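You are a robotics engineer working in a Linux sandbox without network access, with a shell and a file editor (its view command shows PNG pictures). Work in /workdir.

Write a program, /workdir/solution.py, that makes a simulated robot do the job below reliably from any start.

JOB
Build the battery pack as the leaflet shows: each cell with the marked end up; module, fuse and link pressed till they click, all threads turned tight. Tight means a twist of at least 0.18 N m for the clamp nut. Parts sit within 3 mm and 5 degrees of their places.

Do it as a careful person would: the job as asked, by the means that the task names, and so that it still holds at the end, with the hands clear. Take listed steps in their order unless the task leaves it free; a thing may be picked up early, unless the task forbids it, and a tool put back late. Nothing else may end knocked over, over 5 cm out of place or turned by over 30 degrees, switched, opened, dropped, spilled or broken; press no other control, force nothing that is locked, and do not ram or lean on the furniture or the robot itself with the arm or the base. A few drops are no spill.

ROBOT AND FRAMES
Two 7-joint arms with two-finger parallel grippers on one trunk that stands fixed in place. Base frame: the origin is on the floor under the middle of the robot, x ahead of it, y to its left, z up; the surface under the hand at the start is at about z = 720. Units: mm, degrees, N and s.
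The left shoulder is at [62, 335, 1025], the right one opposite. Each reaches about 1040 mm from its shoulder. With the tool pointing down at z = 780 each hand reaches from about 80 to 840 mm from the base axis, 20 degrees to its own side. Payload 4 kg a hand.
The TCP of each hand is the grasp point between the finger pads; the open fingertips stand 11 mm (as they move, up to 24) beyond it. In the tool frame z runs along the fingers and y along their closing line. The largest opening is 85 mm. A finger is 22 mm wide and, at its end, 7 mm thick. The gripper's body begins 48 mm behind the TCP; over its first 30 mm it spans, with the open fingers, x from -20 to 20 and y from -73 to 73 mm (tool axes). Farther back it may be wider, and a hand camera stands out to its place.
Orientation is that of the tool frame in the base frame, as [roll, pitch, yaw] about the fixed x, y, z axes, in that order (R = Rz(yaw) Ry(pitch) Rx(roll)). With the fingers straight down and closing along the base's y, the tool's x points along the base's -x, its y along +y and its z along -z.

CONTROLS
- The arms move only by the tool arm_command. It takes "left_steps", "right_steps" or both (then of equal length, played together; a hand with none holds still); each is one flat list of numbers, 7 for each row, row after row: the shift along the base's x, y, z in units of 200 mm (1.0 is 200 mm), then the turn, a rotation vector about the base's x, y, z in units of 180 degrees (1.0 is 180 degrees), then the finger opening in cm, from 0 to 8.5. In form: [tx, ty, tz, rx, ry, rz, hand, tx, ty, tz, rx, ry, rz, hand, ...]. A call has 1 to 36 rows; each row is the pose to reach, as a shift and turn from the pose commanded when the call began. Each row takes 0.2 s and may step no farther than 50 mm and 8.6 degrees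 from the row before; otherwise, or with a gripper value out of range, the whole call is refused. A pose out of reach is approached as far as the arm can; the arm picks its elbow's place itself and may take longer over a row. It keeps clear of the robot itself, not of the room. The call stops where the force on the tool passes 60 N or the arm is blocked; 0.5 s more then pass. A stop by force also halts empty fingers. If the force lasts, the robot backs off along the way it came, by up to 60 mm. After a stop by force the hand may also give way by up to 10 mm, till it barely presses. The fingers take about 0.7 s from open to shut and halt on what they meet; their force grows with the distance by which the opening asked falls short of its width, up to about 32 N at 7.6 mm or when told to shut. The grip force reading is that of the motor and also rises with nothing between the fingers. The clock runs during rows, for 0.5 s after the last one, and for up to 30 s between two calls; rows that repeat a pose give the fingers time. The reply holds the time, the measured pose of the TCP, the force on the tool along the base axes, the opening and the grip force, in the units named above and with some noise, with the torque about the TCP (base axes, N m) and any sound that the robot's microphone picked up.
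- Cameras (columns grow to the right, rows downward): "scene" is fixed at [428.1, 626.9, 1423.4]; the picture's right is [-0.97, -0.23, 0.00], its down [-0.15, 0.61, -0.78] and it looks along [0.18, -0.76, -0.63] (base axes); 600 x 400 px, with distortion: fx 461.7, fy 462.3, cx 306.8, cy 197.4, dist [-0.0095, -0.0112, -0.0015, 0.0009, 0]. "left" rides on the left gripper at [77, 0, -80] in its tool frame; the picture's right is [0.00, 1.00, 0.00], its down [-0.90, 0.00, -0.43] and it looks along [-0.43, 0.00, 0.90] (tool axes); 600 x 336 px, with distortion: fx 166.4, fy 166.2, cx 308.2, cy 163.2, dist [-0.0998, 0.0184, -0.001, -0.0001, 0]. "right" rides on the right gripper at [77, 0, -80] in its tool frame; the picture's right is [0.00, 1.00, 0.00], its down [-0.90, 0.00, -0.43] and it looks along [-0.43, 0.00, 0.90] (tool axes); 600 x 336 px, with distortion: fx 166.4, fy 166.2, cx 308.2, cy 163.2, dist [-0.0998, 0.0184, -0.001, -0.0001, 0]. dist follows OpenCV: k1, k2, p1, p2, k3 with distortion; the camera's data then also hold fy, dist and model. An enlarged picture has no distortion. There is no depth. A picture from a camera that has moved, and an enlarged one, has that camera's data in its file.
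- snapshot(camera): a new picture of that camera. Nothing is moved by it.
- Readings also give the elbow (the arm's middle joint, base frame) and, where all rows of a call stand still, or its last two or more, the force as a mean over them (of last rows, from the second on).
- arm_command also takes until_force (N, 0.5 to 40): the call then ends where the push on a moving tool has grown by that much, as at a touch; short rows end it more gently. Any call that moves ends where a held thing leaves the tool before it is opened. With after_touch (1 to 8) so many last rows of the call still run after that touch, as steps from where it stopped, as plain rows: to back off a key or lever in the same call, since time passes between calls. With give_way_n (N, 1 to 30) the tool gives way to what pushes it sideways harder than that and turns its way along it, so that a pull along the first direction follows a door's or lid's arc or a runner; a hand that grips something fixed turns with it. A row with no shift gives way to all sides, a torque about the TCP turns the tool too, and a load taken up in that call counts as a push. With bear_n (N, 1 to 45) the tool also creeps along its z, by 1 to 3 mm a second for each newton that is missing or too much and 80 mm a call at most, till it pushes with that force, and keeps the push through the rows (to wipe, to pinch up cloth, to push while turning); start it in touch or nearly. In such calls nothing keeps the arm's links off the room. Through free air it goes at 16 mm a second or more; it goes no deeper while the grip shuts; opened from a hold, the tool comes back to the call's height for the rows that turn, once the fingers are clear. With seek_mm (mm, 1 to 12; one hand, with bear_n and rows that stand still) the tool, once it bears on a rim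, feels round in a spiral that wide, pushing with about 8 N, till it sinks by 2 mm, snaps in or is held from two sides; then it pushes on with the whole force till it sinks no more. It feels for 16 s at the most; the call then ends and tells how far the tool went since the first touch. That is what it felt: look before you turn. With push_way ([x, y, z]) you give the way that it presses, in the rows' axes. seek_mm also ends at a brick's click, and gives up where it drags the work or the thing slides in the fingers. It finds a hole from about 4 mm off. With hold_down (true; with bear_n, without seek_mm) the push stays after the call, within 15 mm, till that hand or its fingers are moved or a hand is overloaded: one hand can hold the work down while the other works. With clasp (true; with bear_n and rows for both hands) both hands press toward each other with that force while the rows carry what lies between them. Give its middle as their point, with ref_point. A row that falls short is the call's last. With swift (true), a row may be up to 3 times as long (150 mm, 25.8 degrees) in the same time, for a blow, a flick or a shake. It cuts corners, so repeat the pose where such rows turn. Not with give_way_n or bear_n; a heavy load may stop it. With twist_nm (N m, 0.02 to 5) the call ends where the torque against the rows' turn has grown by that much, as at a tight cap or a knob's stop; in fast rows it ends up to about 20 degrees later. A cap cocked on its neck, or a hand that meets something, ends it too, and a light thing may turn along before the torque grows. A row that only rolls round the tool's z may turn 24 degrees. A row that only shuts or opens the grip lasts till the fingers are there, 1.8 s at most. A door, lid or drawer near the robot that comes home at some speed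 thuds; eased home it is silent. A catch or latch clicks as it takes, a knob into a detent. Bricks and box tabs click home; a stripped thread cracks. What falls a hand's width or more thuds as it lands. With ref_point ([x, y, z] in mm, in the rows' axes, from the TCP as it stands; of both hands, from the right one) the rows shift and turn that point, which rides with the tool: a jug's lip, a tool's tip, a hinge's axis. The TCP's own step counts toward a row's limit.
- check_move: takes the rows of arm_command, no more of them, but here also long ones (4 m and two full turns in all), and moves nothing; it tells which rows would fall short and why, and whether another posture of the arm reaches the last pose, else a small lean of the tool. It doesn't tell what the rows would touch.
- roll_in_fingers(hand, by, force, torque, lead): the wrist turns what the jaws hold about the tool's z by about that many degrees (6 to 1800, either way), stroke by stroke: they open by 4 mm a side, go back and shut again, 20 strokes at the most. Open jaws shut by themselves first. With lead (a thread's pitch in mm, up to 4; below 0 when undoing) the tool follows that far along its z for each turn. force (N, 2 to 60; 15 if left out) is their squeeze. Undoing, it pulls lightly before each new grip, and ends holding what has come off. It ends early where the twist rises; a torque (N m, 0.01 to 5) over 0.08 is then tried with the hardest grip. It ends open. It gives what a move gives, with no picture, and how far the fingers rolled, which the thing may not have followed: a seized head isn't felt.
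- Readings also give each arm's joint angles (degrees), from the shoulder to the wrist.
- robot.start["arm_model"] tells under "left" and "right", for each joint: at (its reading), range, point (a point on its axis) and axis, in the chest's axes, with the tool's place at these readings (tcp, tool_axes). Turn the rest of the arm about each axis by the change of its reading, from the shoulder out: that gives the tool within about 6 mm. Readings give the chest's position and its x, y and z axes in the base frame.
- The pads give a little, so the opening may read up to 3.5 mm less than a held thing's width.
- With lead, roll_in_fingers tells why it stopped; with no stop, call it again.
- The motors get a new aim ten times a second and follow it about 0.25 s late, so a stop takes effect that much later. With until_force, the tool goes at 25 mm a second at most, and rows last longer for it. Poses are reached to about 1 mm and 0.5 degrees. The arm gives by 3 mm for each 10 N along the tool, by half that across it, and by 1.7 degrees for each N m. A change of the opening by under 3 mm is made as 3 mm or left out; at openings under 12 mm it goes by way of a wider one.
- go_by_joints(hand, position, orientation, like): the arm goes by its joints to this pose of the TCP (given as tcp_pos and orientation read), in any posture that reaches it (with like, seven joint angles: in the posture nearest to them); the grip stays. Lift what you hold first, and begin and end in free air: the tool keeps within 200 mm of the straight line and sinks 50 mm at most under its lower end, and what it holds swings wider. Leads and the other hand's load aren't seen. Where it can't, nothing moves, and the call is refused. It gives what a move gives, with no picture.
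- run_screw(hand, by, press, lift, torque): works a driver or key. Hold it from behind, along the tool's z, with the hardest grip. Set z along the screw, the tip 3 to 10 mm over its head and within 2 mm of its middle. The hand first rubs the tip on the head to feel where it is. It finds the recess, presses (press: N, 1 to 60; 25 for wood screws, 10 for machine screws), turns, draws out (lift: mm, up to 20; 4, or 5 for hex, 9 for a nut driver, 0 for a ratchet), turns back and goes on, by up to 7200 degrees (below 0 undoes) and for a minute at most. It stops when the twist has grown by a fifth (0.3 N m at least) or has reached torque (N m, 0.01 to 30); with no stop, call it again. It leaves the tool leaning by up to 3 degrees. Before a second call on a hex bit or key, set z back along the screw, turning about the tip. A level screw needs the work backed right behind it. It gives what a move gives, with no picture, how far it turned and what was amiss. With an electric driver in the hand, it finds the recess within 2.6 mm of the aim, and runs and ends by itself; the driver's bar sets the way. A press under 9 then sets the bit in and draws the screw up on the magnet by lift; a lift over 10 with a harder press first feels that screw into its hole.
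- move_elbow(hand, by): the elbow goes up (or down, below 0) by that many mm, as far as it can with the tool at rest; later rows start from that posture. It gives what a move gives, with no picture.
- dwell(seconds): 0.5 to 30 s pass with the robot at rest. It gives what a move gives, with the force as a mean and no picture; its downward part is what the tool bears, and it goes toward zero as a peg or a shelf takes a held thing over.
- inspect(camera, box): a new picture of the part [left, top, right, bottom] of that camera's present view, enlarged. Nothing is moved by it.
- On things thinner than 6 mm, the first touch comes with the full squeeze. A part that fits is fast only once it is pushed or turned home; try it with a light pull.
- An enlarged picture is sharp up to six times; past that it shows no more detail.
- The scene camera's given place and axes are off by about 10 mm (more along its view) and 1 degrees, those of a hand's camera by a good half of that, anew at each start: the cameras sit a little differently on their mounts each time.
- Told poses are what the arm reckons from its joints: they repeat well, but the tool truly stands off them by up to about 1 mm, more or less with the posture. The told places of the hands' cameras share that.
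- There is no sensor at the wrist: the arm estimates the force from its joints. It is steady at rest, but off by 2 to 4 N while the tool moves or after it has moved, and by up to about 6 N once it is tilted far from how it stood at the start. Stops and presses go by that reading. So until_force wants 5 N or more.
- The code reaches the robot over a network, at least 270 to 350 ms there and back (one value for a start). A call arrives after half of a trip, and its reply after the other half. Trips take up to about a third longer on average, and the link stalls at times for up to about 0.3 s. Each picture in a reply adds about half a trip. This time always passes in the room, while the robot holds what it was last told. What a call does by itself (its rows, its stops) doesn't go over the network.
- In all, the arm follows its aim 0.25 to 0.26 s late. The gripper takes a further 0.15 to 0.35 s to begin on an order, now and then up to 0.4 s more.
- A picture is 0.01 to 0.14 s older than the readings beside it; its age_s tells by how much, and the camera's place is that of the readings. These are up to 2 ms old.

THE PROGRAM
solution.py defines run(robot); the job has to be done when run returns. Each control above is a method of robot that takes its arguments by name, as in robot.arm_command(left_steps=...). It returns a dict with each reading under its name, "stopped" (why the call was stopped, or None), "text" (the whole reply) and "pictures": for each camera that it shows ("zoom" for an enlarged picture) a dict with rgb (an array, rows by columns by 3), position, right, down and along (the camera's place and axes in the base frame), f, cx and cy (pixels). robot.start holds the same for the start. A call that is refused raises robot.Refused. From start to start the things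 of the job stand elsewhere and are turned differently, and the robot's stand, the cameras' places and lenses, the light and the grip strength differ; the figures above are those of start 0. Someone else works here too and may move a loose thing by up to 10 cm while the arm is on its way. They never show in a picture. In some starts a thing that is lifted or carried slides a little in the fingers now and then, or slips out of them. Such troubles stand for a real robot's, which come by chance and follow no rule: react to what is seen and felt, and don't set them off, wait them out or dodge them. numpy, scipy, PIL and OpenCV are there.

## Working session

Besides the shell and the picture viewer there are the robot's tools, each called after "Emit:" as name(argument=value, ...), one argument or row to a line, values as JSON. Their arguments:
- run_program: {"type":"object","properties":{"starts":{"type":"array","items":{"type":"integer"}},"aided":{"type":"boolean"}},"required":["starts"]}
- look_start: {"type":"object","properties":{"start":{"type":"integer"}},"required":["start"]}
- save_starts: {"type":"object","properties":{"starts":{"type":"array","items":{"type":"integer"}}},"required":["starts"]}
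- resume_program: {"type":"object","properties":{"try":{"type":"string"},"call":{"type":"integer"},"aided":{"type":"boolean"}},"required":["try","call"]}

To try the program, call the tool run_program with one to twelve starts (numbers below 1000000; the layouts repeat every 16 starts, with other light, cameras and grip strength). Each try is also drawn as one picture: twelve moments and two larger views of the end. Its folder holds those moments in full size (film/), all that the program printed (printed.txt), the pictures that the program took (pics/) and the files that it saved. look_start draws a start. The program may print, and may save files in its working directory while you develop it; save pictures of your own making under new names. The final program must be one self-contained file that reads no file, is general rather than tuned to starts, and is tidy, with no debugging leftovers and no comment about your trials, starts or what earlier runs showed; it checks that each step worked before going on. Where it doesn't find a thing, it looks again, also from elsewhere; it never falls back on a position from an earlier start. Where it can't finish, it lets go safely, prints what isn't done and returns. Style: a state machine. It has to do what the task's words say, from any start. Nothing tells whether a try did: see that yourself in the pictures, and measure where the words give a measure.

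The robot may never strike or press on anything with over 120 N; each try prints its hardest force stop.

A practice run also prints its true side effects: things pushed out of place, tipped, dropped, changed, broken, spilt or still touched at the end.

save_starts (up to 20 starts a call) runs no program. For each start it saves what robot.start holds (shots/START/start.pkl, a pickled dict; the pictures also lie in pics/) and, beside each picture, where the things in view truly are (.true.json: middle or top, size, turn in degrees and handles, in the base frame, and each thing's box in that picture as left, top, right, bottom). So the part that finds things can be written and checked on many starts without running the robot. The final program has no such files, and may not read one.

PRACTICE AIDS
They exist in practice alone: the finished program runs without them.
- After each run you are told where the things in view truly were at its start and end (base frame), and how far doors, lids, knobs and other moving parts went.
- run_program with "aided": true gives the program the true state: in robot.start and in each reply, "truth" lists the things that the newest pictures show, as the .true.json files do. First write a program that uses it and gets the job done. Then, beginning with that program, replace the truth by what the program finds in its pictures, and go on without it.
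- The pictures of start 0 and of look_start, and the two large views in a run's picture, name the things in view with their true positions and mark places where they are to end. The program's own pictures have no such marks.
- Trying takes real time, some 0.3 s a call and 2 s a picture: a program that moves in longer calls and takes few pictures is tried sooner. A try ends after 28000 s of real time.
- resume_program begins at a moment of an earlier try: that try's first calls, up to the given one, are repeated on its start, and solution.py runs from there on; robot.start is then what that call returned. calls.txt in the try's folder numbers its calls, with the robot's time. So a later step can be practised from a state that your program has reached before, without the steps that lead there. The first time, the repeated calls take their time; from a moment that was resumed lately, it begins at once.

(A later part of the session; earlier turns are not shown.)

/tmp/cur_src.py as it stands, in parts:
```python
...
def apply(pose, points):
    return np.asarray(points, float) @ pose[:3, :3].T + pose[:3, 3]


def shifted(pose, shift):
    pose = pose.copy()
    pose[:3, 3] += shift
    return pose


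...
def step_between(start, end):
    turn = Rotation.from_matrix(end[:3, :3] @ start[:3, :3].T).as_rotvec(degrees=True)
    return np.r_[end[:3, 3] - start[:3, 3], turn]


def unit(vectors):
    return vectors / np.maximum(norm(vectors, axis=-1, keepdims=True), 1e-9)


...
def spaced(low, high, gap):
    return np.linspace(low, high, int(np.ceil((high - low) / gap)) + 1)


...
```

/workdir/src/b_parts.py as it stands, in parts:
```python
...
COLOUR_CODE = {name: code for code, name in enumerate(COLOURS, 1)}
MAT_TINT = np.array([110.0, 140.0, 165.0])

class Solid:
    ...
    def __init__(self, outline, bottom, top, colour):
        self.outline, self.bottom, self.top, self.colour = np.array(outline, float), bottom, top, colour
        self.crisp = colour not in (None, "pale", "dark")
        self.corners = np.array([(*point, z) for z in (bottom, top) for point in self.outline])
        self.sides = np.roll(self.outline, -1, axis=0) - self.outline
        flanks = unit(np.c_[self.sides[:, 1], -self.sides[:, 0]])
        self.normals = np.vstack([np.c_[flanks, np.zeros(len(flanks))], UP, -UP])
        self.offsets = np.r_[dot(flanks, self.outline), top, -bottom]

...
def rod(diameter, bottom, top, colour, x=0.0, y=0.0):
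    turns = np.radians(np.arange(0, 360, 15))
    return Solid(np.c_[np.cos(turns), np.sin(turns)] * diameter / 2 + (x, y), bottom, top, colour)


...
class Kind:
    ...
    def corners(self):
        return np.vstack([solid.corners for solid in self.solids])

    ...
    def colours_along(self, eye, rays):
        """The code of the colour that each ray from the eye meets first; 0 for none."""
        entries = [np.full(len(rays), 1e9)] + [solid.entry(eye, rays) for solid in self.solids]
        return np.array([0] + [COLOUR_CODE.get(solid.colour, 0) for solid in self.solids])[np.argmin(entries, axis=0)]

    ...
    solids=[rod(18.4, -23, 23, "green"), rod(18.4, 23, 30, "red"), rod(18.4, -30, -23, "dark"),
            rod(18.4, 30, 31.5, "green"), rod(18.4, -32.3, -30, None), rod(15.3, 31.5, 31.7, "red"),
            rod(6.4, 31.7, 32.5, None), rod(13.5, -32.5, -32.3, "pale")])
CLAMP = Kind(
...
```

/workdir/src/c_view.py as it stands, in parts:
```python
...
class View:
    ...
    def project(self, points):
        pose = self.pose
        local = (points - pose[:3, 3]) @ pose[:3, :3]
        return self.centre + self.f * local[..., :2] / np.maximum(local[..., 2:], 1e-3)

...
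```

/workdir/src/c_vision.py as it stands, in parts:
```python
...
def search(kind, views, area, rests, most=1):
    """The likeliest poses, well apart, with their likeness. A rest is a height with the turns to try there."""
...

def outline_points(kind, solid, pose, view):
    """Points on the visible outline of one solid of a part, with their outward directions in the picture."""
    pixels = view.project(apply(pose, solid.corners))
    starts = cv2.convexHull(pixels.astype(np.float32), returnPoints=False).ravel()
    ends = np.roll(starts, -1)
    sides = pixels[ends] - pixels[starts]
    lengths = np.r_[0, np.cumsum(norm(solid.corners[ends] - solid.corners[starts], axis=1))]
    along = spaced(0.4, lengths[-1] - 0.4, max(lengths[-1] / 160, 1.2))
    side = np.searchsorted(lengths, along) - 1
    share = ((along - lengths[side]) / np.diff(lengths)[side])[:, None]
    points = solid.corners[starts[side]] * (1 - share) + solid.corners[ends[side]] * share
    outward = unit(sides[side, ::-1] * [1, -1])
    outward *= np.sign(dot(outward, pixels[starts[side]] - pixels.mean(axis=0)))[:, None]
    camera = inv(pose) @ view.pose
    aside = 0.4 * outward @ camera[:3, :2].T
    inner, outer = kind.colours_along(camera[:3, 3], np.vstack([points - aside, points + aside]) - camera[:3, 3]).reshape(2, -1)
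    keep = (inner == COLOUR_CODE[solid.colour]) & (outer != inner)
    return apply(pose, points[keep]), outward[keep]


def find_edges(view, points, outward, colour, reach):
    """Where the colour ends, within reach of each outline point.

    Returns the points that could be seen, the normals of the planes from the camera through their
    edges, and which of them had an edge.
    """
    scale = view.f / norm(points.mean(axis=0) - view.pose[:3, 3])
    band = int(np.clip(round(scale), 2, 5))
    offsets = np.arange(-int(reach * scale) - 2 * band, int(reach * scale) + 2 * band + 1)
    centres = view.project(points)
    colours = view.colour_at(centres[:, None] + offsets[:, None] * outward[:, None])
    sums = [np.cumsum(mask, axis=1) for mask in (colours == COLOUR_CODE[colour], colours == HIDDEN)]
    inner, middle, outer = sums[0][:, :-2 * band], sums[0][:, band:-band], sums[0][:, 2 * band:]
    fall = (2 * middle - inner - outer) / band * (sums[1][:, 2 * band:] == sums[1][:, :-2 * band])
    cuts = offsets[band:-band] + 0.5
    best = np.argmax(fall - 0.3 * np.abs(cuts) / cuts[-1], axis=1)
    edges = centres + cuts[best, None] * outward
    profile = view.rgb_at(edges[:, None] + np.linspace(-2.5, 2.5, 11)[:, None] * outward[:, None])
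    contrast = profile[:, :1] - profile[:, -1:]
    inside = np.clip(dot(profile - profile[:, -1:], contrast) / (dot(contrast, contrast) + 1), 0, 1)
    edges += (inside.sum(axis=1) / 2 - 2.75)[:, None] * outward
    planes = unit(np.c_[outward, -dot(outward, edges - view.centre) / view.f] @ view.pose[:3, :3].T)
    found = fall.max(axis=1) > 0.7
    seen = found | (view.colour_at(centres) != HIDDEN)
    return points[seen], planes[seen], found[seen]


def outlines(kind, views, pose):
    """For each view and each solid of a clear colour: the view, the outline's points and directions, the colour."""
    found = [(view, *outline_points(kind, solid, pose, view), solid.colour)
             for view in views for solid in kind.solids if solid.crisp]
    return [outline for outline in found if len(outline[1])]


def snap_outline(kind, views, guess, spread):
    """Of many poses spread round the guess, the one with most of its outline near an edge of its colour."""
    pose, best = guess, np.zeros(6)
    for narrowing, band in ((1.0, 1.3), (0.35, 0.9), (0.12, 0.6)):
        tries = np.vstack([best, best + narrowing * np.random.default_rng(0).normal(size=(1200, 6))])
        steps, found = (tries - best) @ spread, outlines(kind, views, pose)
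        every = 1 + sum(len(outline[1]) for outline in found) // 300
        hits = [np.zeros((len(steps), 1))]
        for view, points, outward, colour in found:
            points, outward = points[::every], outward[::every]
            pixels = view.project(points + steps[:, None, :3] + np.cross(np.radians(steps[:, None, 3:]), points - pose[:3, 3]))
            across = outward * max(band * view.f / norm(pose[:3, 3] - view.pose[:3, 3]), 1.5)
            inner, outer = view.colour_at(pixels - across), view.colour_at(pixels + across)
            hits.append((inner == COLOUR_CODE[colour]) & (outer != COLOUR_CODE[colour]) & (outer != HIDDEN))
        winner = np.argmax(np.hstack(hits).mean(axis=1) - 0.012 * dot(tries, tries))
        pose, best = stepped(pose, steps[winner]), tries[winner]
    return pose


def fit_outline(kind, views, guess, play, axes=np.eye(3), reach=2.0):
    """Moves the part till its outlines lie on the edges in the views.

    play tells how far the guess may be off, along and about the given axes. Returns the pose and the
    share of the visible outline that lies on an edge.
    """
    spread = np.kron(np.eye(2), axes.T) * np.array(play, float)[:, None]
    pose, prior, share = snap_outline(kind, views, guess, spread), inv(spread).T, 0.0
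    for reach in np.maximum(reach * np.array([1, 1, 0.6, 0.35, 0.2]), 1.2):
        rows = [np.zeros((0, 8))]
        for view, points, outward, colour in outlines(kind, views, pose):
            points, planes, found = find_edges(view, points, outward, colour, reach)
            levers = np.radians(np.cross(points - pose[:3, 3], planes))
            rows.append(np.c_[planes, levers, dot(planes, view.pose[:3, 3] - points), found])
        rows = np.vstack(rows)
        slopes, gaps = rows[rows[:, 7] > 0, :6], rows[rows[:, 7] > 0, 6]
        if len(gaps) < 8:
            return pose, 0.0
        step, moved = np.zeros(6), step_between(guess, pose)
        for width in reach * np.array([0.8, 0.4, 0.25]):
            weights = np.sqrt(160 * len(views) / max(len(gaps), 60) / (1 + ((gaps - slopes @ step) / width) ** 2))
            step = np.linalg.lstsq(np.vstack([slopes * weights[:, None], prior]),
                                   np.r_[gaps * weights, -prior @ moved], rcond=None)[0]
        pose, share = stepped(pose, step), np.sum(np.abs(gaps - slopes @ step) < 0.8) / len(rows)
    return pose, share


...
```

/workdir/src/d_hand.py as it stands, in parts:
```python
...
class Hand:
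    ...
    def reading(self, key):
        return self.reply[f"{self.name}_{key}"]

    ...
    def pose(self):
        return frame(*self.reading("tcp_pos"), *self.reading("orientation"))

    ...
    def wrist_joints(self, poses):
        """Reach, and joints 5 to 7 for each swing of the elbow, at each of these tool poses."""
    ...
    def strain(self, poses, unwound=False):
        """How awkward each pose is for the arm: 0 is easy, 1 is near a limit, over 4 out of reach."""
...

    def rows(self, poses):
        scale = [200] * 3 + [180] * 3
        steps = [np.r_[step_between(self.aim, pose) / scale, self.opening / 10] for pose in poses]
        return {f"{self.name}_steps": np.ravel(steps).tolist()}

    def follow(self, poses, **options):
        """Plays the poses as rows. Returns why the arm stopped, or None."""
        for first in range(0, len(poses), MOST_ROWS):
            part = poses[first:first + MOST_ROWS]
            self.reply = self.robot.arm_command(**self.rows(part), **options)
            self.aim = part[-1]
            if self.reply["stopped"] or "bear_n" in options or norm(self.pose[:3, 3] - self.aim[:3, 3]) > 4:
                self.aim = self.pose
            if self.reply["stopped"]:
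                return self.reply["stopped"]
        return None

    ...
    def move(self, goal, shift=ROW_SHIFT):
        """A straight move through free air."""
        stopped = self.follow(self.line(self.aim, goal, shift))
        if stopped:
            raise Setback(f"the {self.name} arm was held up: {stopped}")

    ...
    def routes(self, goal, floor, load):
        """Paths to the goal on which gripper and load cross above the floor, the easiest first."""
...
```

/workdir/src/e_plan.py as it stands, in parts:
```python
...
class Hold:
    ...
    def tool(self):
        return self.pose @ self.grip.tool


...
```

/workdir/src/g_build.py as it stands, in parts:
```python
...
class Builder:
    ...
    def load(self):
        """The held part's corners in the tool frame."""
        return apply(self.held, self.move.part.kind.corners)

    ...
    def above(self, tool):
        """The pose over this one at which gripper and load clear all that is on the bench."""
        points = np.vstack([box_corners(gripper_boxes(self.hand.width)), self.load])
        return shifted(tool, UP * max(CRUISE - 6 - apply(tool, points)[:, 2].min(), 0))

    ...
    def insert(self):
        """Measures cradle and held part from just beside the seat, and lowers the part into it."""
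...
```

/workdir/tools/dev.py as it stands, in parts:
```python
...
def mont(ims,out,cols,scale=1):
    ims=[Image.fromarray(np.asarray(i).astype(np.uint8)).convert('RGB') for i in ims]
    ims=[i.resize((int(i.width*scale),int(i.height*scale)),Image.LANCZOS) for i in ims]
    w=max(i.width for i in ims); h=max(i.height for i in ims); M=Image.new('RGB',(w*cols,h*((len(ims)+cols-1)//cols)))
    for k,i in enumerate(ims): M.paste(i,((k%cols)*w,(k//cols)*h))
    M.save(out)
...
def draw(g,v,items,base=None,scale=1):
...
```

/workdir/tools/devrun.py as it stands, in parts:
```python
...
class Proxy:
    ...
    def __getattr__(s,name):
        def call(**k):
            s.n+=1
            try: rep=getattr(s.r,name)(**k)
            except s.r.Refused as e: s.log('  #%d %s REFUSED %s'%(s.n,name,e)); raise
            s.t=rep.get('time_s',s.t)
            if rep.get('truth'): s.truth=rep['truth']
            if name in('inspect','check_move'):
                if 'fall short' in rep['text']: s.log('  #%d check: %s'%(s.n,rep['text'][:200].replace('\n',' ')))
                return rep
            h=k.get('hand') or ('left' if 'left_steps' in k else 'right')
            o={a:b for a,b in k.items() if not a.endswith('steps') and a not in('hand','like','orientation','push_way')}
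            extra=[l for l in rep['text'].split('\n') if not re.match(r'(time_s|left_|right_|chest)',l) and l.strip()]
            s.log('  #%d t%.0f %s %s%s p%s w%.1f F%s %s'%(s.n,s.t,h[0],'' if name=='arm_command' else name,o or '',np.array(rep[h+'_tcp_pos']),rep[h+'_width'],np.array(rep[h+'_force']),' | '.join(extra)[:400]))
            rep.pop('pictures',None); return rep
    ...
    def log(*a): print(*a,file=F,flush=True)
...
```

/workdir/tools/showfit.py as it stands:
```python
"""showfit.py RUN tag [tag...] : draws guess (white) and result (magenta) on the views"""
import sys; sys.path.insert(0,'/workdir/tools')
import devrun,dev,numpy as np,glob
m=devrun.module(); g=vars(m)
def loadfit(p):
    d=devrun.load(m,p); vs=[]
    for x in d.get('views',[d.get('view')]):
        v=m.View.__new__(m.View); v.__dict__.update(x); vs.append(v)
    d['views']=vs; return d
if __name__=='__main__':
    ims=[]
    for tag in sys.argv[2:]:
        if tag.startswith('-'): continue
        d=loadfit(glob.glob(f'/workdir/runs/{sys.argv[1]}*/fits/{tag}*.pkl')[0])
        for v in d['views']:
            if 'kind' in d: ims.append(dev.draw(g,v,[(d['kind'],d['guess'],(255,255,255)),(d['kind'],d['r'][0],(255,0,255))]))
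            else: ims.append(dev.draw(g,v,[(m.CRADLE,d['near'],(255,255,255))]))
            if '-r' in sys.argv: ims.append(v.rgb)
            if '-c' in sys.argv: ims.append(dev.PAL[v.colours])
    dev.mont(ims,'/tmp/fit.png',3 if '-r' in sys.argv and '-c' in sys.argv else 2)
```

```bash
cd /workdir; sed -i "s/if not re.match(r'(time_s|left_|right_|chest)',l) and l.strip()/if not re.match(r'(time_s|left_|right_|chest)',l) and l.strip() and 'joints allow' not in l/" tools/devrun.py
cat > tools/lg.sh <<'E'
#!/bin/bash
# lg.sh RUNGLOB FROMCALL [TOCALL]: compact log
f=$(ls -d /workdir/runs/$1*/log.txt | head -1)
python3 - $f ${2:-0} ${3:-99999} <<'P'
import sys,re
n=0
for l in open(sys.argv[1]):
    k=re.search(r'#(\d+)',l)
    if k: n=int(k.group(1))
    if int(sys.argv[2])<=n<=int(sys.argv[3]):
        l=re.sub(r'(left|right) joints allow a turn about the tool.s z of: \[.*?\]( \|)?','',l.rstrip()); l=re.sub(r' +',' ',l).replace('[ ','[').replace(' ]',']').replace("'",'').replace('the force on the tool changed by as much as was asked','TOUCH').replace('until_force: ','uf')
        print(l[:330])
P
E
chmod +x tools/lg.sh; tools/lg.sh 016_start3 76 | grep -v "^ #.* \(l\|r\) p.*\]$" ; tools/lg.sh 016_start3 146; tools/lg.sh 016_start2 76; tools/lg.sh 016_start6 76; python3 tools/showfit.py 016_start3 158_l; cp /tmp/fit.png /tmp/f1.png; python3 tools/showfit.py 016_start2 86_l; python3 -c "
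import sys; sys.path.insert(0,'tools')
from dev import *
mont([np.array(Image.open(f))[:,:600] for f in('/tmp/f1.png','/tmp/fit.png')],'/tmp/fit.png',2)"
```

```text
CHOOSE #76 t93
FETCH #76 t93 cell>cell 1 (plus up) [598.54 38.31 752.26] r-15/-119:0.0 r-15/-108:0.2
 #78 t127 r p[596.9 35.4 846.8] w27.6 F[0. 1.3 -0.4] 
 fit 79_p1 fetch cell step [1.68 0.62 -0. -0. 0. -0.] [0.49 0.76] err [1.22 -0.08 0.26] tilt 0.0/0
 #80 t128 r p[598.8 36. 831.6] w27.6 F[0.5 0.6 -0.7] 
 #81 t131 r {uf8} p[598.3 36.4 785.7] w27.6 F[1. 1.1 0.3] 
 #82 t133 r p[598.3 36.4 786.1] w18.5 F[1. 1.3 0.7] 
 #83 t134 r p[598.6 35.5 845.9] w18.5 F[0.2 1.5 0.5] 
INSERT #83 t134
 #85 t137 r p[607.3 -34.1 897.5] w18.5 F[-0.7 0.3 1.] 
 label (5, array([1.26, -0.15, 0.13, -0.05]))
 fit 87_o1 check_hold cell step [0.05 0.25 0.07 0.01 -0.07 0.] [0.85] err [1.17 0.09 -0.19] tilt 0.1/1
 #88 t140 r p[692.8 -39.7 897.5] w18.5 F[-0.1 0.8 -0.6] 
 #89 t142 r p[692.9 -39.1 852.3] w18.5 F[-0.4 1. -0.3] 
 #90 t144 r {uf8} p[692.7 -38.7 822.1] w18.5 F[0.7 0.3 0.5] 
 #91 t148 r {uf7} p[692.5 -38.9 798.2] w18.5 F[-1.3 -1.4 4.3] 
RELEASE #91 t148
 #92 t150 r p[692.4 -38.9 798.1] w24.8 F[0. -0.5 0.6] 
 #93 t152 r p[692.6 -39.2 855.2] w24.8 F[-0.8 -0.7 -0.5] 
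CHOOSE #93 t152
FETCH #93 t152 cell>cell 3 (plus up) [613.69 172.27 758.36] l-15/104:0.0 l-15/146:0.3
 #95 t158 r p[400.4 -520.4 1019.5] w24.8 F[0.6 -0.3 0.] 
 #97 t162 l p[612.7 175.2 853.4] w27.6 F[-1.2 1.1 -0.3] 
 fit 98_p2 fetch cell step [1.44 0.26 -0. 0. -0. 0.] [0.42 0.63] err [0.13 -0.47 0.36] tilt 0.0/0
 #99 t164 l p[614.5 175.7 838.1] w27.6 F[-0.9 -0.4 1.3] 
 #100 t167 l {uf8} p[614. 175.5 793.6] w27.6 F[-0.3 0.1 1.2] 
 #101 t169 l p[613.8 175.5 793.7] w17.8 F[-0.8 0.3 1.6] 
 #102 t170 l p[614.1 175.7 854.1] w17.8 F[-0.8 0.6 -0.7] 
INSERT #102 t170
 #104 t174 l p[564.7 -74.7 900.] w17.8 F[-1. 0.9 1.3] 
 label (8, array([-1.27, -0.42, 0.05, -0.]))
 fit 106_o2 check_hold cell step [-0.23 0.59 -0.18 0. 0.09 0.] [0.16] err [1.61 -1.51 -0.38] tilt 0.5/0
 #107 t177 l p[687.8 -82.1 900.2] w17.8 F[-1.3 1.1 -0.3] 
 #108 t178 l p[687.8 -82.6 856.8] w17.8 F[-0.8 0.6 1.9] 
 #109 t181 l {uf8} p[687.6 -82.4 826.5] w17.8 F[-1.1 0.1 1.1] 
 #110 t185 l {uf7} p[687.7 -82.3 799.8] w17.8 F[-0.7 -0.1 2.4] 
RELEASE #110 t185
 #111 t186 l p[687.7 -82.3 800.] w24.8 F[-0.6 0.2 2.7] 
 #112 t188 l p[687.4 -82. 859.7] w24.8 F[-0.1 -0.1 0.3] 
CHOOSE #112 t188
FETCH #112 t188 cell>cell 5 (plus up) [727.87 66.6 752.21] r-30/179:0.1 r-30/146:0.0
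 #114 t194 l p[399.5 520.2 1020.5] w24.8 F[-0.1 -1. 0.6] 
 #116 t201 r p[722.2 66. 846.7] w28.0 F[0.9 0.8 0.] 
 fit 117_p3 fetch cell step [1.73 -1.45 -0. -0. 0.01 0.] [0.4 0.72] err [0.6 -0.85 0.21] tilt 0.0/0
 #118 t202 r p[724. 65.1 831.9] w28.0 F[-1.2 2.2 0.4] 
 #119 t205 r {uf8} p[723.5 64.5 786.7] w28.0 F[0.2 1.7 0.3] 
 #120 t206 r p[723.4 64.5 786.5] w18.5 F[0.4 1.8 0.5] 
 #121 t208 r p[724. 64.2 846.8] w18.5 F[-1.1 2.2 -0.8] 
INSERT #121 t208
 #123 t212 r p[583. -123.3 898.5] w18.5 F[-0.8 0.8 0.] 
 label (8, array([-0.46, -0.49, -0.24, -0.02]))
 fit 125_o3 check_hold cell step [-0.02 0.82 -0.01 0. 0.02 0.] [0.43] err [0.15 -1.86 -0.19] tilt 0.0/1
 #126 t214 r p[681.7 -128.6 897.5] w18.5 F[-1.9 1.9 0.] 
 #127 t216 r p[681.8 -129.2 851.8] w18.5 F[-1.1 1.1 -0.3] 
 #128 t218 r {uf8} p[681.2 -129.4 823.] w18.5 F[-0.4 1.4 0.9] 
 #129 t222 r {uf7} p[682.1 -129.2 798.5] w18.5 F[-1.4 1.7 4.3] 
RELEASE #129 t222
 #130 t224 r p[682. -129.3 796.7] w24.1 F[0.1 1.3 0.4] 
 #131 t226 r p[681.6 -128.7 856.7] w24.1 F[-0.3 -0.3 1.7] 
CHOOSE #131 t226
FETCH #131 t226 cell>cell 7 (plus up) [514.23 189.13 752.23] r-15/-119:0.6 r-15/161:0.0
 #133 t231 r p[512.1 185.6 846.8] w26.9 F[1. 0.9 0.7] 
 fit 134_p4 fetch cell step [2.06 2.04 -0. -0. 0. -0.] [0.43 0.73] err [1.29 -0.83 0.23] tilt 0.0/0
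 #135 t233 r p[514.8 187.6 832.4] w26.9 F[0.4 -0.2 0.2] 
 #136 t235 r {uf8} p[514.5 187.8 785.4] w26.9 F[-1. 1.1 0.7] 
 #137 t237 r p[514.4 188.1 786.4] w18.5 F[-1.1 1.2 1.1] 
 #138 t239 r p[515.1 187.9 846.9] w18.5 F[-0.5 -0.1 -0.8] 
INSERT #138 t239
 #140 t243 r p[552. -172. 897.] w18.5 F[0.5 -0.8 -0.3] 
 label (8, array([-0.21, 0.81, -0.26, 0.09]))
 fit 142_o4 check_hold cell step [0.06 0.12 0.07 0.01 -0.07 0.] [0.67] err [0.52 -0.68 0.61] tilt 0.2/1
 #143 t246 r p[679.8 -178.8 896.4] w18.5 F[-1.7 1.6 -1.2] 
 #144 t248 r p[679.4 -178.9 851.] w18.5 F[-1.2 1.3 -0.8] 
 #145 t250 r {uf8} p[680.2 -179.2 821.9] w18.5 F[-0.9 0.6 0.3] 
 #146 t254 r {uf7} p[680. -178.8 798.] w18.5 F[-1.3 -0.4 5.9] 
RELEASE #146 t254
 #147 t256 r p[679.9 -178.9 797.9] w24.8 F[0.2 -0.2 1.5] 
 #148 t258 r p[679.9 -178.8 855.5] w24.8 F[-0.9 0.6 0.7] 
CHOOSE #148 t258
FETCH #148 t258 cell>cell 2 (minus up) [664.13 127.91 758.49] r-15/-134:0.3 r-15/-93:0.4
 #150 t262 r p[662.2 125. 852.8] w28.0 F[-0.7 1. 0.1] 
 fit 151_p5 fetch cell step [-0.46 -4.29 -0. 0. 0. -0.] [0.34 0.32] err [-1.33 -3.38 0.49] tilt 180.0/180
 #152 t264 r p[661.7 120.8 838.3] w28.0 F[-0.5 -0.1 -0.6] 
 #153 t267 r {uf8} p[661.3 121.5 792.8] w28.0 F[-0.6 0.7 0.1] 
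 #154 t268 r p[660.9 121.5 792.7] w18.5 F[-1.3 1.4 0.] 
 #155 t270 r p[661.8 120.6 853.] w18.5 F[-0.3 0.9 -1.2] 
INSERT #155 t270
 #157 t274 r p[619.9 -59.7 898.3] w18.5 F[-0.7 0. 0.5] 
 label None
PRINT Setback in insert: the cradle is not where it was
RECOVER #158 t274
END t274 [cell 2 (minus up), cell 4 (minus up), cell 6 (minus up), cell 8 (minus up), clamp, contact strip, right nut, left nut, guard module, fuse, link]
 #146 t254 r {uf7} p[680. -178.8 798.] w18.5 F[-1.3 -0.4 5.9] 
RELEASE #146 t254
 #147 t256 r p[679.9 -178.9 797.9] w24.8 F[0.2 -0.2 1.5] 
 #148 t258 r p[679.9 -178.8 855.5] w24.8 F[-0.9 0.6 0.7] 
CHOOSE #148 t258
FETCH #148 t258 cell>cell 2 (minus up) [664.13 127.91 758.49] r-15/-134:0.3 r-15/-93:0.4
 #150 t262 r p[662.2 125. 852.8] w28.0 F[-0.7 1. 0.1] 
 fit 151_p5 fetch cell step [-0.46 -4.29 -0. 0. 0. -0.] [0.34 0.32] err [-1.33 -3.38 0.49] tilt 180.0/180
 #152 t264 r p[661.7 120.8 838.3] w28.0 F[-0.5 -0.1 -0.6] 
 #153 t267 r {uf8} p[661.3 121.5 792.8] w28.0 F[-0.6 0.7 0.1] 
 #154 t268 r p[660.9 121.5 792.7] w18.5 F[-1.3 1.4 0.] 
 #155 t270 r p[661.8 120.6 853.] w18.5 F[-0.3 0.9 -1.2] 
INSERT #155 t270
 #157 t274 r p[619.9 -59.7 898.3] w18.5 F[-0.7 0. 0.5] 
 label None
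PRINT Setback in insert: the cradle is not where it was
RECOVER #158 t274
END t274 [cell 2 (minus up), cell 4 (minus up), cell 6 (minus up), cell 8 (minus up), clamp, contact strip, right nut, left nut, guard module, fuse, link]
CHOOSE #76 t93
FETCH #76 t93 cell>cell 1 (plus up) [568.51 160.26 752.35] r-45/-90:0.2 r-45/-104:0.7
 #78 t127 r p[568.5 153.9 845.7] w27.6 F[0.6 0.5 1.9] 
 fit 79_p1 fetch cell step [1.29 -0.76 0. -0. -0. 0.] [0.47 1.] err [1.8 -0.5 0.35] tilt 0.0/0
 #80 t129 r p[569.5 153. 830.8] w27.6 F[-0.3 2.6 2.1] 
 #81 t132 r {uf8} p[569.8 152.7 785.1] w27.6 F[0.7 2.5 1.4] 
 #82 t133 r p[569.8 152.6 785.4] w18.5 F[0.1 1. 1.8] 
 #83 t135 r p[569.7 152. 845.8] w17.8 F[0.3 2.8 -0.2] 
INSERT #83 t135
 #85 t138 r p[680.1 77. 897.4] w17.8 F[0.9 2.8 -0.7] 
 label None
PRINT Setback in insert: the cradle is not where it was
RECOVER #86 t138
END t138 [cell 1 (plus up), cell 3 (plus up), cell 5 (plus up), cell 7 (plus up), cell 2 (minus up), cell 4 (minus up), cell 6 (minus up), cell 8 (minus up), clamp, contact strip, right nut, left nut, guard module, fuse, link]
CHOOSE #76 t99
FETCH #76 t99 cell>cell 1 (plus up) [547.66 255.67 752.66] l-15/60:0.0 l-15/-119:0.8
 #78 t135 r p[399.4 -519.4 1020.3] w85.3 F[-2.2 2.1 0.5] 
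 #80 t140 l p[549.1 258.6 846.3] w26.7 F[0.7 -0.1 1.] 
 fit 81_p1 fetch cell step [0.55 -0.2 -0. 0. -0. 0.] [0.46 0.85] err [1.21 -2.53 0.66] tilt 0.0/0
 #82 t141 l p[549.4 258.4 831.9] w26.7 F[0.5 0.4 2.1] 
 #83 t144 l {uf8} p[549.4 258.3 786.5] w26.7 F[0.8 0.2 1.7] 
 #84 t146 l p[549.4 258.2 787.1] w18.4 F[0.5 0.3 2.] 
 #85 t148 l p[549.8 258.2 847.5] w18.4 F[1. 0.7 0.5] 
INSERT #85 t148
 #86 check: left hand would fall short: row 27, 28 (row 27: joint 6, 7 at its end (1 is at the shoulder); short by 2.0 mm and 85.0 degrees; another posture of the arm reaches the last pose)
 #87 check: left hand would fall short: row 19, 20, 21, 22, 23, 24, 25, 26, 27, 28 (row 19: joint 7 at its end (1 is at the shoulder); short by 5.0 mm and 6.0 degrees; another posture of the arm reaches the last
PRINT Setback in insert: the left arm has no way to [645. 165. 898.]
RECOVER #87 t148
END t148 [cell 1 (plus up), cell 3 (plus up), cell 5 (plus up), cell 7 (plus up), cell 2 (minus up), cell 4 (minus up), cell 6 (minus up), cell 8 (minus up), clamp, contact strip, right nut, left nut, guard module, fuse, link]
```

View /tmp/fit.png

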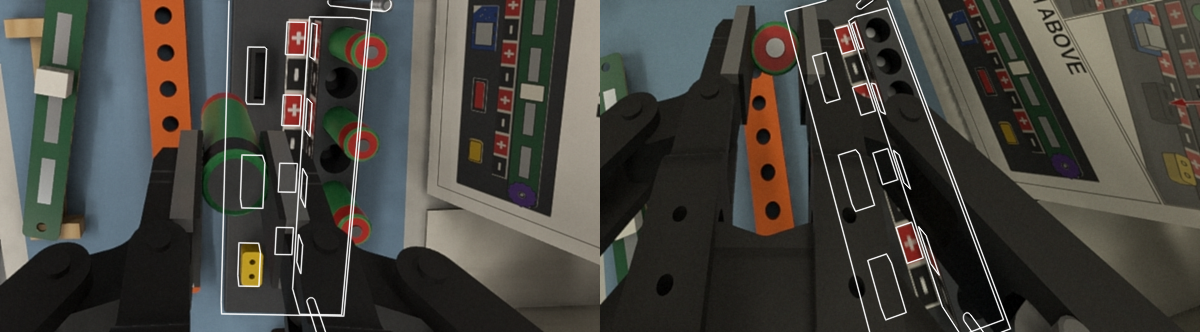

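```bash
cd /workdir; python3 tools/showfit.py 016_start3 151_p5 106_o2 98_p2 -r -c; cat > /tmp/t2.py <<'E'
import sys; sys.path.insert(0,'/workdir/tools')
from showfit import *
b,nm=devrun.load(m,'/workdir/runs/016_start6/ck/85.pkl'); h=b.hand
print(h.reading('joint angles'))
tool=b.above(b.move.place.pose@m.inv(b.held)); goal=tool.copy(); goal[:3,3]=645,165,898
for path in h.routes(goal,m.CRUISE,b.load):
    r,f,s,j=h.wrist_joints(np.array(path)); st=h.strain(path,True)
    for i in range(0,len(path),3): print(i,path[i][:3,3],round(r[i]),f[i,::3],s[i,::3],j[i,::3],round(st[i],1))
    print()
E
python3 /tmp/t2.py
```

```text
[-9.5, 43.2, -16.5, 85.4, -2.4, 59.3, 117.6]
0 [549.71 258.07 875.91] 549 [-14.54  16.17  43.  ] [64.27 64.6  75.99] [126.46 101.16  80.13] 0.0
3 [557.33 250.62 904.79] 560 [-12.15  17.36  43.27] [67.24 68.26 79.58] [108.07  84.1   64.19] 0.0
6 [568.77 239.45 905.15] 565 [-8.99 20.93 46.68] [66.   68.31 80.62] [82.02 58.36 39.5 ] 0.0
9 [580.2  228.29 905.14] 571 [-5.56 24.61 50.13] [65.09 68.71 81.91] [55.88 32.73 15.04] 0.0
12 [591.64 217.12 905.05] 578 [-1.91 28.31 53.57] [64.58 69.48 83.46] [29.7   7.29 -9.13] 0.0
15 [603.07 205.95 905.05] 586 [ 1.89 31.98 56.99] [64.52 70.63 85.23] [  3.56 -17.89 -32.97] 0.0
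18 [614.51 194.78 905.15] 594 [ 5.76 35.59 60.39] [64.91 72.12 87.2 ] [-22.45 -42.74 -56.44] 0.0
21 [625.94 183.61 905.16] 604 [ 9.65 39.12 63.78] [65.74 73.91 89.28] [-48.23 -67.23 -79.52] 0.0
24 [637.38 172.45 904.8 ] 614 [13.5  42.57 67.2 ] [66.95 75.91 91.41] [ -73.74  -91.32 -102.21] 0.0
27 [645. 165. 898.] 619 [16.12 45.1  69.79] [67.12 76.62 92.26] [ -90.81 -107.56 -117.54] 0.1

0 [549.71 258.07 875.91] 549 [-14.54  16.17  43.  ] [64.27 64.6  75.99] [126.46 101.16  80.13] 0.0
3 [557.33 250.62 904.79] 560 [-12.15  17.36  43.27] [67.24 68.26 79.58] [136.87 112.9   92.99] 0.0
6 [568.77 239.45 905.15] 565 [-8.99 20.93 46.68] [66.   68.31 80.62] [154.02 130.36 111.5 ] 0.1
9 [580.2  228.29 905.16] 571 [-5.56 24.6  50.13] [65.09 68.71 81.91] [171.08 147.93 130.24] 0.3
12 [591.64 217.12 905.07] 578 [-1.91 28.31 53.57] [64.58 69.48 83.46] [-171.9   165.69  149.27] 0.9
15 [603.07 205.95 905.07] 586 [ 1.89 31.98 56.99] [64.52 70.63 85.23] [-154.84 -176.29  168.63] 4.2
18 [614.51 194.78 905.16] 594 [ 5.76 35.59 60.39] [64.92 72.12 87.2 ] [-137.65 -157.94 -171.64] 11.0
21 [625.94 183.61 905.16] 604 [ 9.65 39.12 63.78] [65.74 73.91 89.28] [-120.23 -139.23 -151.52] 21.4
24 [637.38 172.45 904.8 ] 614 [13.5  42.57 67.2 ] [66.95 75.91 91.41] [-102.54 -120.12 -131.01] 35.8
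27 [645. 165. 898.] 619 [16.12 45.1  69.79] [67.12 76.62 92.26] [ -90.81 -107.56 -117.54] 47.3
```

View /tmp/fit.png

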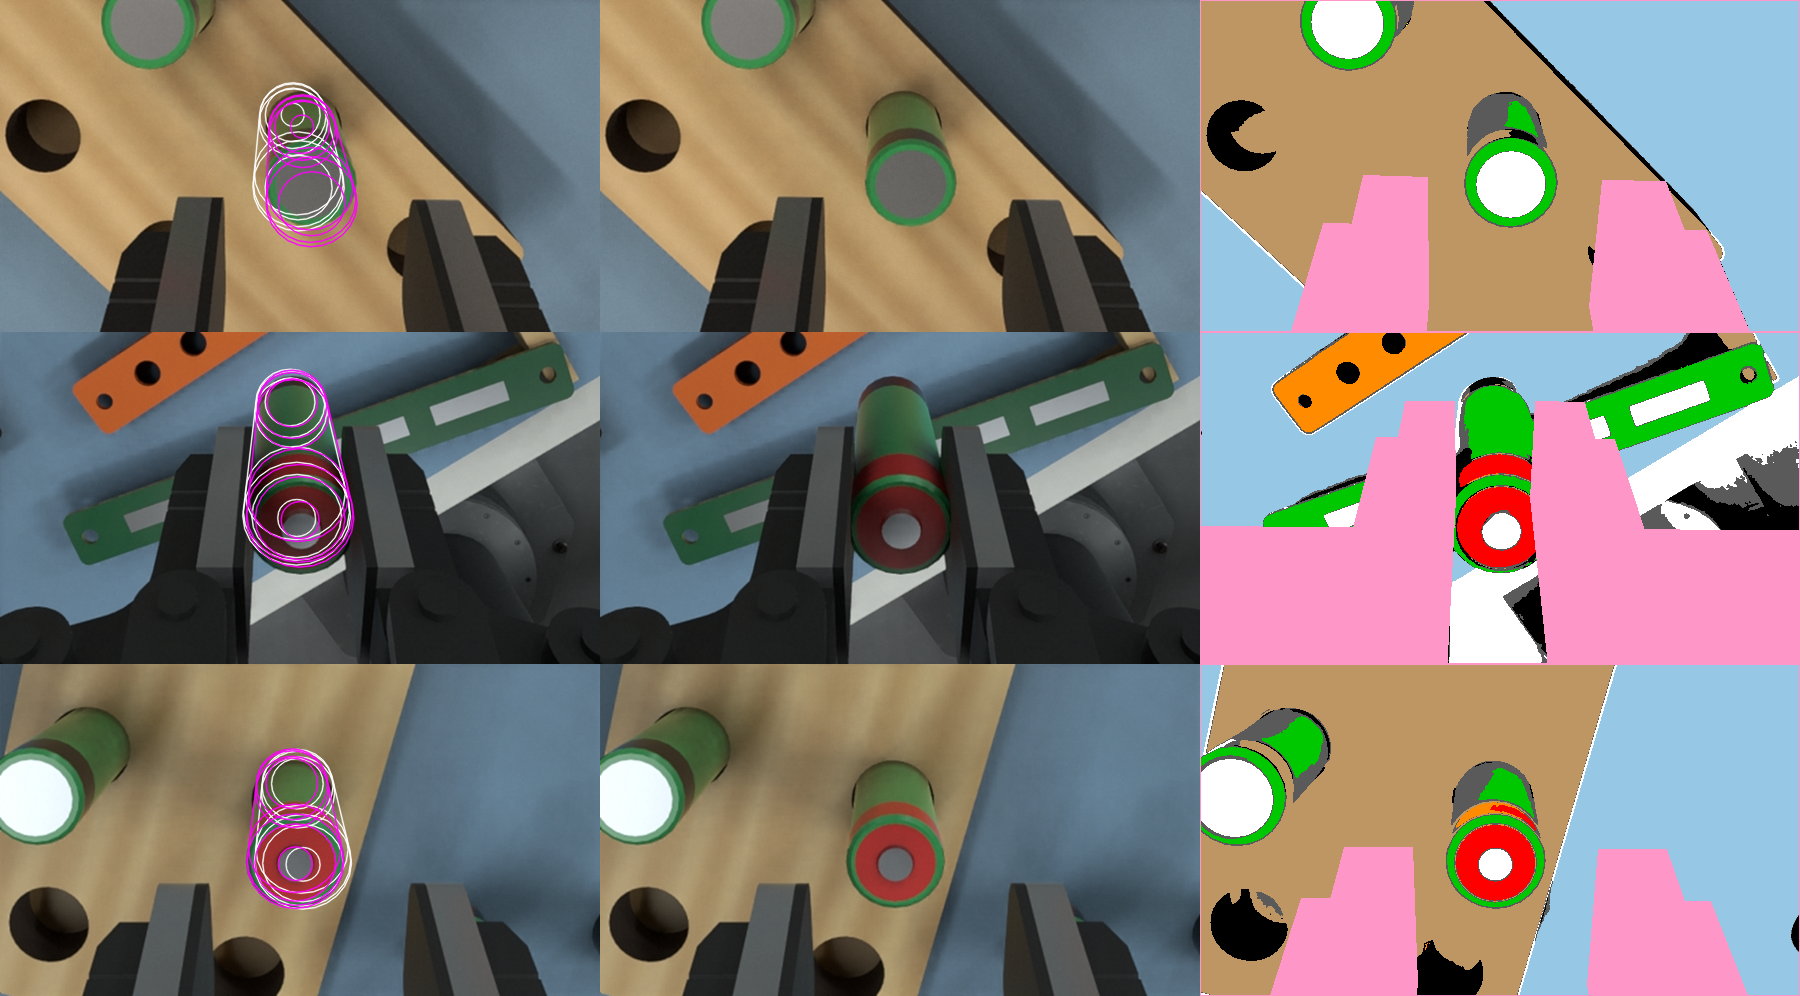

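```bash
cd /workdir; python3 - <<'E'
p='src/b_parts.py'; s=open(p).read()
s=s.replace('rod(18.4, -32.3, -30, None)','rod(18.4, -32.3, -30, "green")').replace('rod(13.5, -32.5, -32.3, "pale")','rod(13.8, -32.5, -32.3, "pale")')
s=s.replace('''        self.crisp = colour not in (None, "pale", "dark")
''','')
s=s.replace('''MAT_TINT =''','''VIVID = [COLOUR_CODE[name] for name in ("red", "orange", "yellow", "green", "blue", "purple")]
MAT_TINT =''')
open(p,'w').write(s)
p='src/c_vision.py'; s=open(p).read()
a=s.index('def outline_points('); b=s.index('def find_edges')
s=s[:a]+'''def outline_points(kind, solid, pose, view):
    """Points where a vivid colour ends on the outline of one solid of a part.

    Returns the points, the directions out of that colour in the picture, and the colour's codes.
    """
    pixels = view.project(apply(pose, solid.corners))
    starts = cv2.convexHull(pixels.astype(np.float32), returnPoints=False).ravel()
    ends = np.roll(starts, -1)
    sides = pixels[ends] - pixels[starts]
    lengths = np.r_[0, np.cumsum(norm(solid.corners[ends] - solid.corners[starts], axis=1))]
    along = spaced(0.4, lengths[-1] - 0.4, max(lengths[-1] / 160, 1.2))
    side = np.searchsorted(lengths, along) - 1
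    share = ((along - lengths[side]) / np.diff(lengths)[side])[:, None]
    points = solid.corners[starts[side]] * (1 - share) + solid.corners[ends[side]] * share
    outward = unit(sides[side, ::-1] * [1, -1])
    outward *= np.sign(dot(outward, pixels[starts[side]] - pixels.mean(axis=0)))[:, None]
    camera = inv(pose) @ view.pose
    eye, aside = camera[:3, 3], 0.4 * outward @ camera[:3, :2].T
    inner, outer = kind.colours_along(eye, np.vstack([points - aside, points + aside]) - eye).reshape(2, -1)
    keep = (inner == COLOUR_CODE[solid.colour]) & (outer != inner)
    if COLOUR_CODE[solid.colour] not in VIVID:
        inner, outward, keep = outer, -outward, keep & np.isin(outer, VIVID)
    return apply(pose, points[keep]), outward[keep], inner[keep]


def outlines(kind, views, pose):
    """Each view that has any of the part's outline, with the points, directions and colours of that."""
    found = []
    for view in views:
        pieces = [outline_points(kind, solid, pose, view) for solid in kind.solids if solid.colour]
        found.append((view, *map(np.concatenate, zip(*pieces))))
    return [outline for outline in found if len(outline[1])]


'''+s[b:]
a=s.index('def outlines(kind, views, pose):\n    """For each'); b=s.index('def snap_outline')
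s=s[:a]+s[b:]
s=s.replace('def find_edges(view, points, outward, colour, reach):','def find_edges(view, points, outward, codes, reach):').replace('"""Where the colour ends, within reach of each outline point.','"""Where its colour ends, within reach of each outline point.')
s=s.replace('(colours == COLOUR_CODE[colour], colours == HIDDEN)]','(colours == codes[:, None], colours == HIDDEN)]')
s=s.replace('''        for view, points, outward, colour in found:
            points, outward = points[::every], outward[::every]
''','''        for view, *outline in found:
            points, outward, codes = (each[::every] for each in outline)
''').replace('(inner == COLOUR_CODE[colour]) & (outer != COLOUR_CODE[colour]) & (outer != HIDDEN)','(inner == codes) & (outer != codes) & (outer != HIDDEN)')
s=s.replace('''        for view, points, outward, colour in outlines(kind, views, pose):
            points, planes, found = find_edges(view, points, outward, colour, reach)
''','''        for view, *outline in outlines(kind, views, pose):
            points, planes, found = find_edges(view, *outline, reach)
''')
open(p,'w').write(s)
p='src/d_hand.py'; s=open(p).read()
a=s.index('    def rows(self'); b=s.index('    def follow(self')
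s=s[:a]+'''    def rows(self, poses):
        rows, last = [], np.zeros(3)
        for pose in poses:
            shift, turn = np.split(step_between(self.aim, pose), 2)
            last = min(turn, turn - 360 * unit(turn), key=lambda turn: norm(turn - last))
            rows += [*shift / 200, *last / 180, self.opening / 10]
        return {f"{self.name}_steps": [float(value) for value in rows]}

'''+s[b:]
open(p,'w').write(s)
E
cat > /tmp/t1.py <<'E'
import sys,time; sys.path.insert(0,'/workdir/tools')
from showfit import *
import cv2
ims=[]; rng=np.random.default_rng(1)
for tag in ('151_p5','98_p2','117_p3','87_o1','106_o2','125_o3','142_o4'):
    d=loadfit(glob.glob(f'/workdir/runs/016_start3/fits/{tag}*.pkl')[0]); v=d['views'][0]
    if 'p' in tag:
        R=[]; t=time.time()
        for i in range(12):
            gs=m.shifted(d['guess'],np.r_[rng.normal(size=2)*3,0]); P,sh=m.fit_outline(m.CELL,[v],gs,d['play']); R.append(np.r_[P[:2,3]-d['r'][0][:2,3],sh])
        print(tag,np.mean(R,0),np.std(R,0),(time.time()-t)/12,'err',P[:3,3]-d['truth']['centre'])
    else:
        ax=d['a'][0]
        for play in([4,1,4,.05,5,.05],[1.5,.7,1,.05,.15,.05]):
            P,sh=m.fit_outline(m.CELL,[v],d['guess'],play,ax); st=m.step_between(d['guess'],P); print(tag,play,np.r_[st[:3]@ax,st[3:]@ax],round(sh,2),'err',P[:3,3]-d['truth']['centre'])
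    im=dev.draw(g,v,[],scale=2)
    for q in (v.project(m.outlines(m.CELL,[v],P)[0][1])+.5)*2-.5: cv2.circle(im,tuple(int(x) for x in q),1,(255,255,0),-1)
    c=((v.project(P[None,:3,3])[0]+.5)*2).astype(int)
    ims.append(np.clip(im[max(c[1]-200,0):c[1]+260,c[0]-170:c[0]+170]*1.3,0,255))
dev.mont(ims,'/tmp/fit.png',4)
E
python3 /tmp/t1.py; timeout 500 python3 tools/t_find.py 0 13
```

```text
151_p5 [2.63 3.12 0.46] [0.01 0.   0.  ] 0.07354551553726196 err [ 1.32 -0.26  0.49]
98_p2 [0.02 0.01 0.55] [0.01 0.   0.  ] 0.0749935507774353 err [ 0.15 -0.47  0.36]
117_p3 [ 0.01 -0.    0.68] [0.02 0.01 0.  ] 0.06842623154322307 err [ 0.62 -0.85  0.21]
87_o1 [4, 1, 4, 0.05, 5, 0.05] [-1.82  0.64  2.53  0.01 -0.17  0.  ] 0.69 err [ 1.16 -1.15 -3.04]
87_o1 [1.5, 0.7, 1, 0.05, 0.15, 0.05] [-0.56  0.46  1.03  0.01 -0.04  0.  ] 0.73 err [ 1.26 -0.3  -1.28]
106_o2 [4, 1, 4, 0.05, 5, 0.05] [-1.35  1.01 -1.56 -0.   -0.59 -0.  ] 0.5 err [ 0.19 -1.08  0.7 ]
106_o2 [1.5, 0.7, 1, 0.05, 0.15, 0.05] [-1.59  0.85 -0.83 -0.    0.02 -0.  ] 0.51 err [ 0.23 -0.92 -0.07]
125_o3 [4, 1, 4, 0.05, 5, 0.05] [-4.53  1.46 -0.68 -0.   -7.26 -0.  ] 0.89 err [-3.74 -0.08 -1.87]
125_o3 [1.5, 0.7, 1, 0.05, 0.15, 0.05] [-0.38  0.93  0.36  0.    0.01 -0.  ] 0.39 err [-0.01 -1.89 -0.69]
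142_o4 [4, 1, 4, 0.05, 5, 0.05] [-2.82  0.82  2.41  0.   -2.12  0.  ] 0.58 err [-1.76 -0.66 -2.41]
142_o4 [1.5, 0.7, 1, 0.05, 0.15, 0.05] [-0.47  0.24  1.05  0.01 -0.05  0.  ] 0.68 err [ 0.24 -0.72 -0.47]
rt0 cell |108|107|105|102|98|98|95|92 clamp |165|132 d36 strip |120 nut |148|140 module |112|65 d31 t35 y-146 fuse |135 link |101 23s
t17 cell |94|90|87|84|76|75|72|72 clamp |128|92 d36 strip |118 nut |127|123 module |105|38 d24 t33 y111 fuse |129 link |113 24s
t34 cell |108|104|95|95|95|93|86|72 clamp |172|135 d36 strip |126|77 d29 nut |151|136 module |115 t6 fuse |142 link |130 y-3 23s
t68 cell |113|110|105|103|103|103|98|73 clamp |150|120 d37 strip |137|89 d25 nut |149|144 module |101 t4 fuse |146 link |153 23s
t85 cell |106|96|93|91|88|88|88|83 clamp |150|122 d37 strip |132|90 d23 nut |139|138 module |127|49 d21 t31 y-106 fuse |134 link |135 24s
102 cell |100 d3|80 d4|80|77 d3|75|74 d3|70|70 clamp |123|97 d36 strip |111|75 d126 nut |134|128 module |109 t8 fuse |118 link |97 y-8 24s
119 cell |103|99|93|83|79|78|76|73 clamp |147|113 d35 strip |99|62 d23 t5 nut |114|112 module |88 t7 fuse |102 link |109 23s
136 cell |79|77|76|76|75|71|63|61 clamp |116|89 d37 strip |104|47 d124 t46 nut |137|121 module |90 t5|66 d32 t18 y-165 fuse |138 link |111 d10 y87 22s
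153 cell |99|97|92|91|88|87|76|75 clamp |133|104 d37 strip |101|45 d126 t39 nut |119|108 module |94 t4 y3|51 d30 t23 y-177 fuse |97 link |102 22s
171 cell |103|102|97|96|92|90|87|83 clamp |160|128 d36 strip |127|76 d30 nut |155|148 module |126|61 d21 t49 y-146 fuse |132 link |110 y6 23s
189 cell |95|87|82|79|74|70|59|50 d3 clamp |108|90 d22 strip |109 t3|60 d125 t7 nut |132|127 module |107 fuse |144 link |112 y-6 23s
202 cell |86|82|82|81|80 d3|80|78|76 clamp |59 strip |105 nut |113|107 module |74 t5|51 d21 t36 y77 fuse |104 link |86 y7 22s
223 cell |92|91|89|86|84|83|77|71 clamp |143|116 d37 strip |95|58 d36 nut |143|126 module |94|44 d19 t40 y-67 fuse |130 link |100 y4 21s
```

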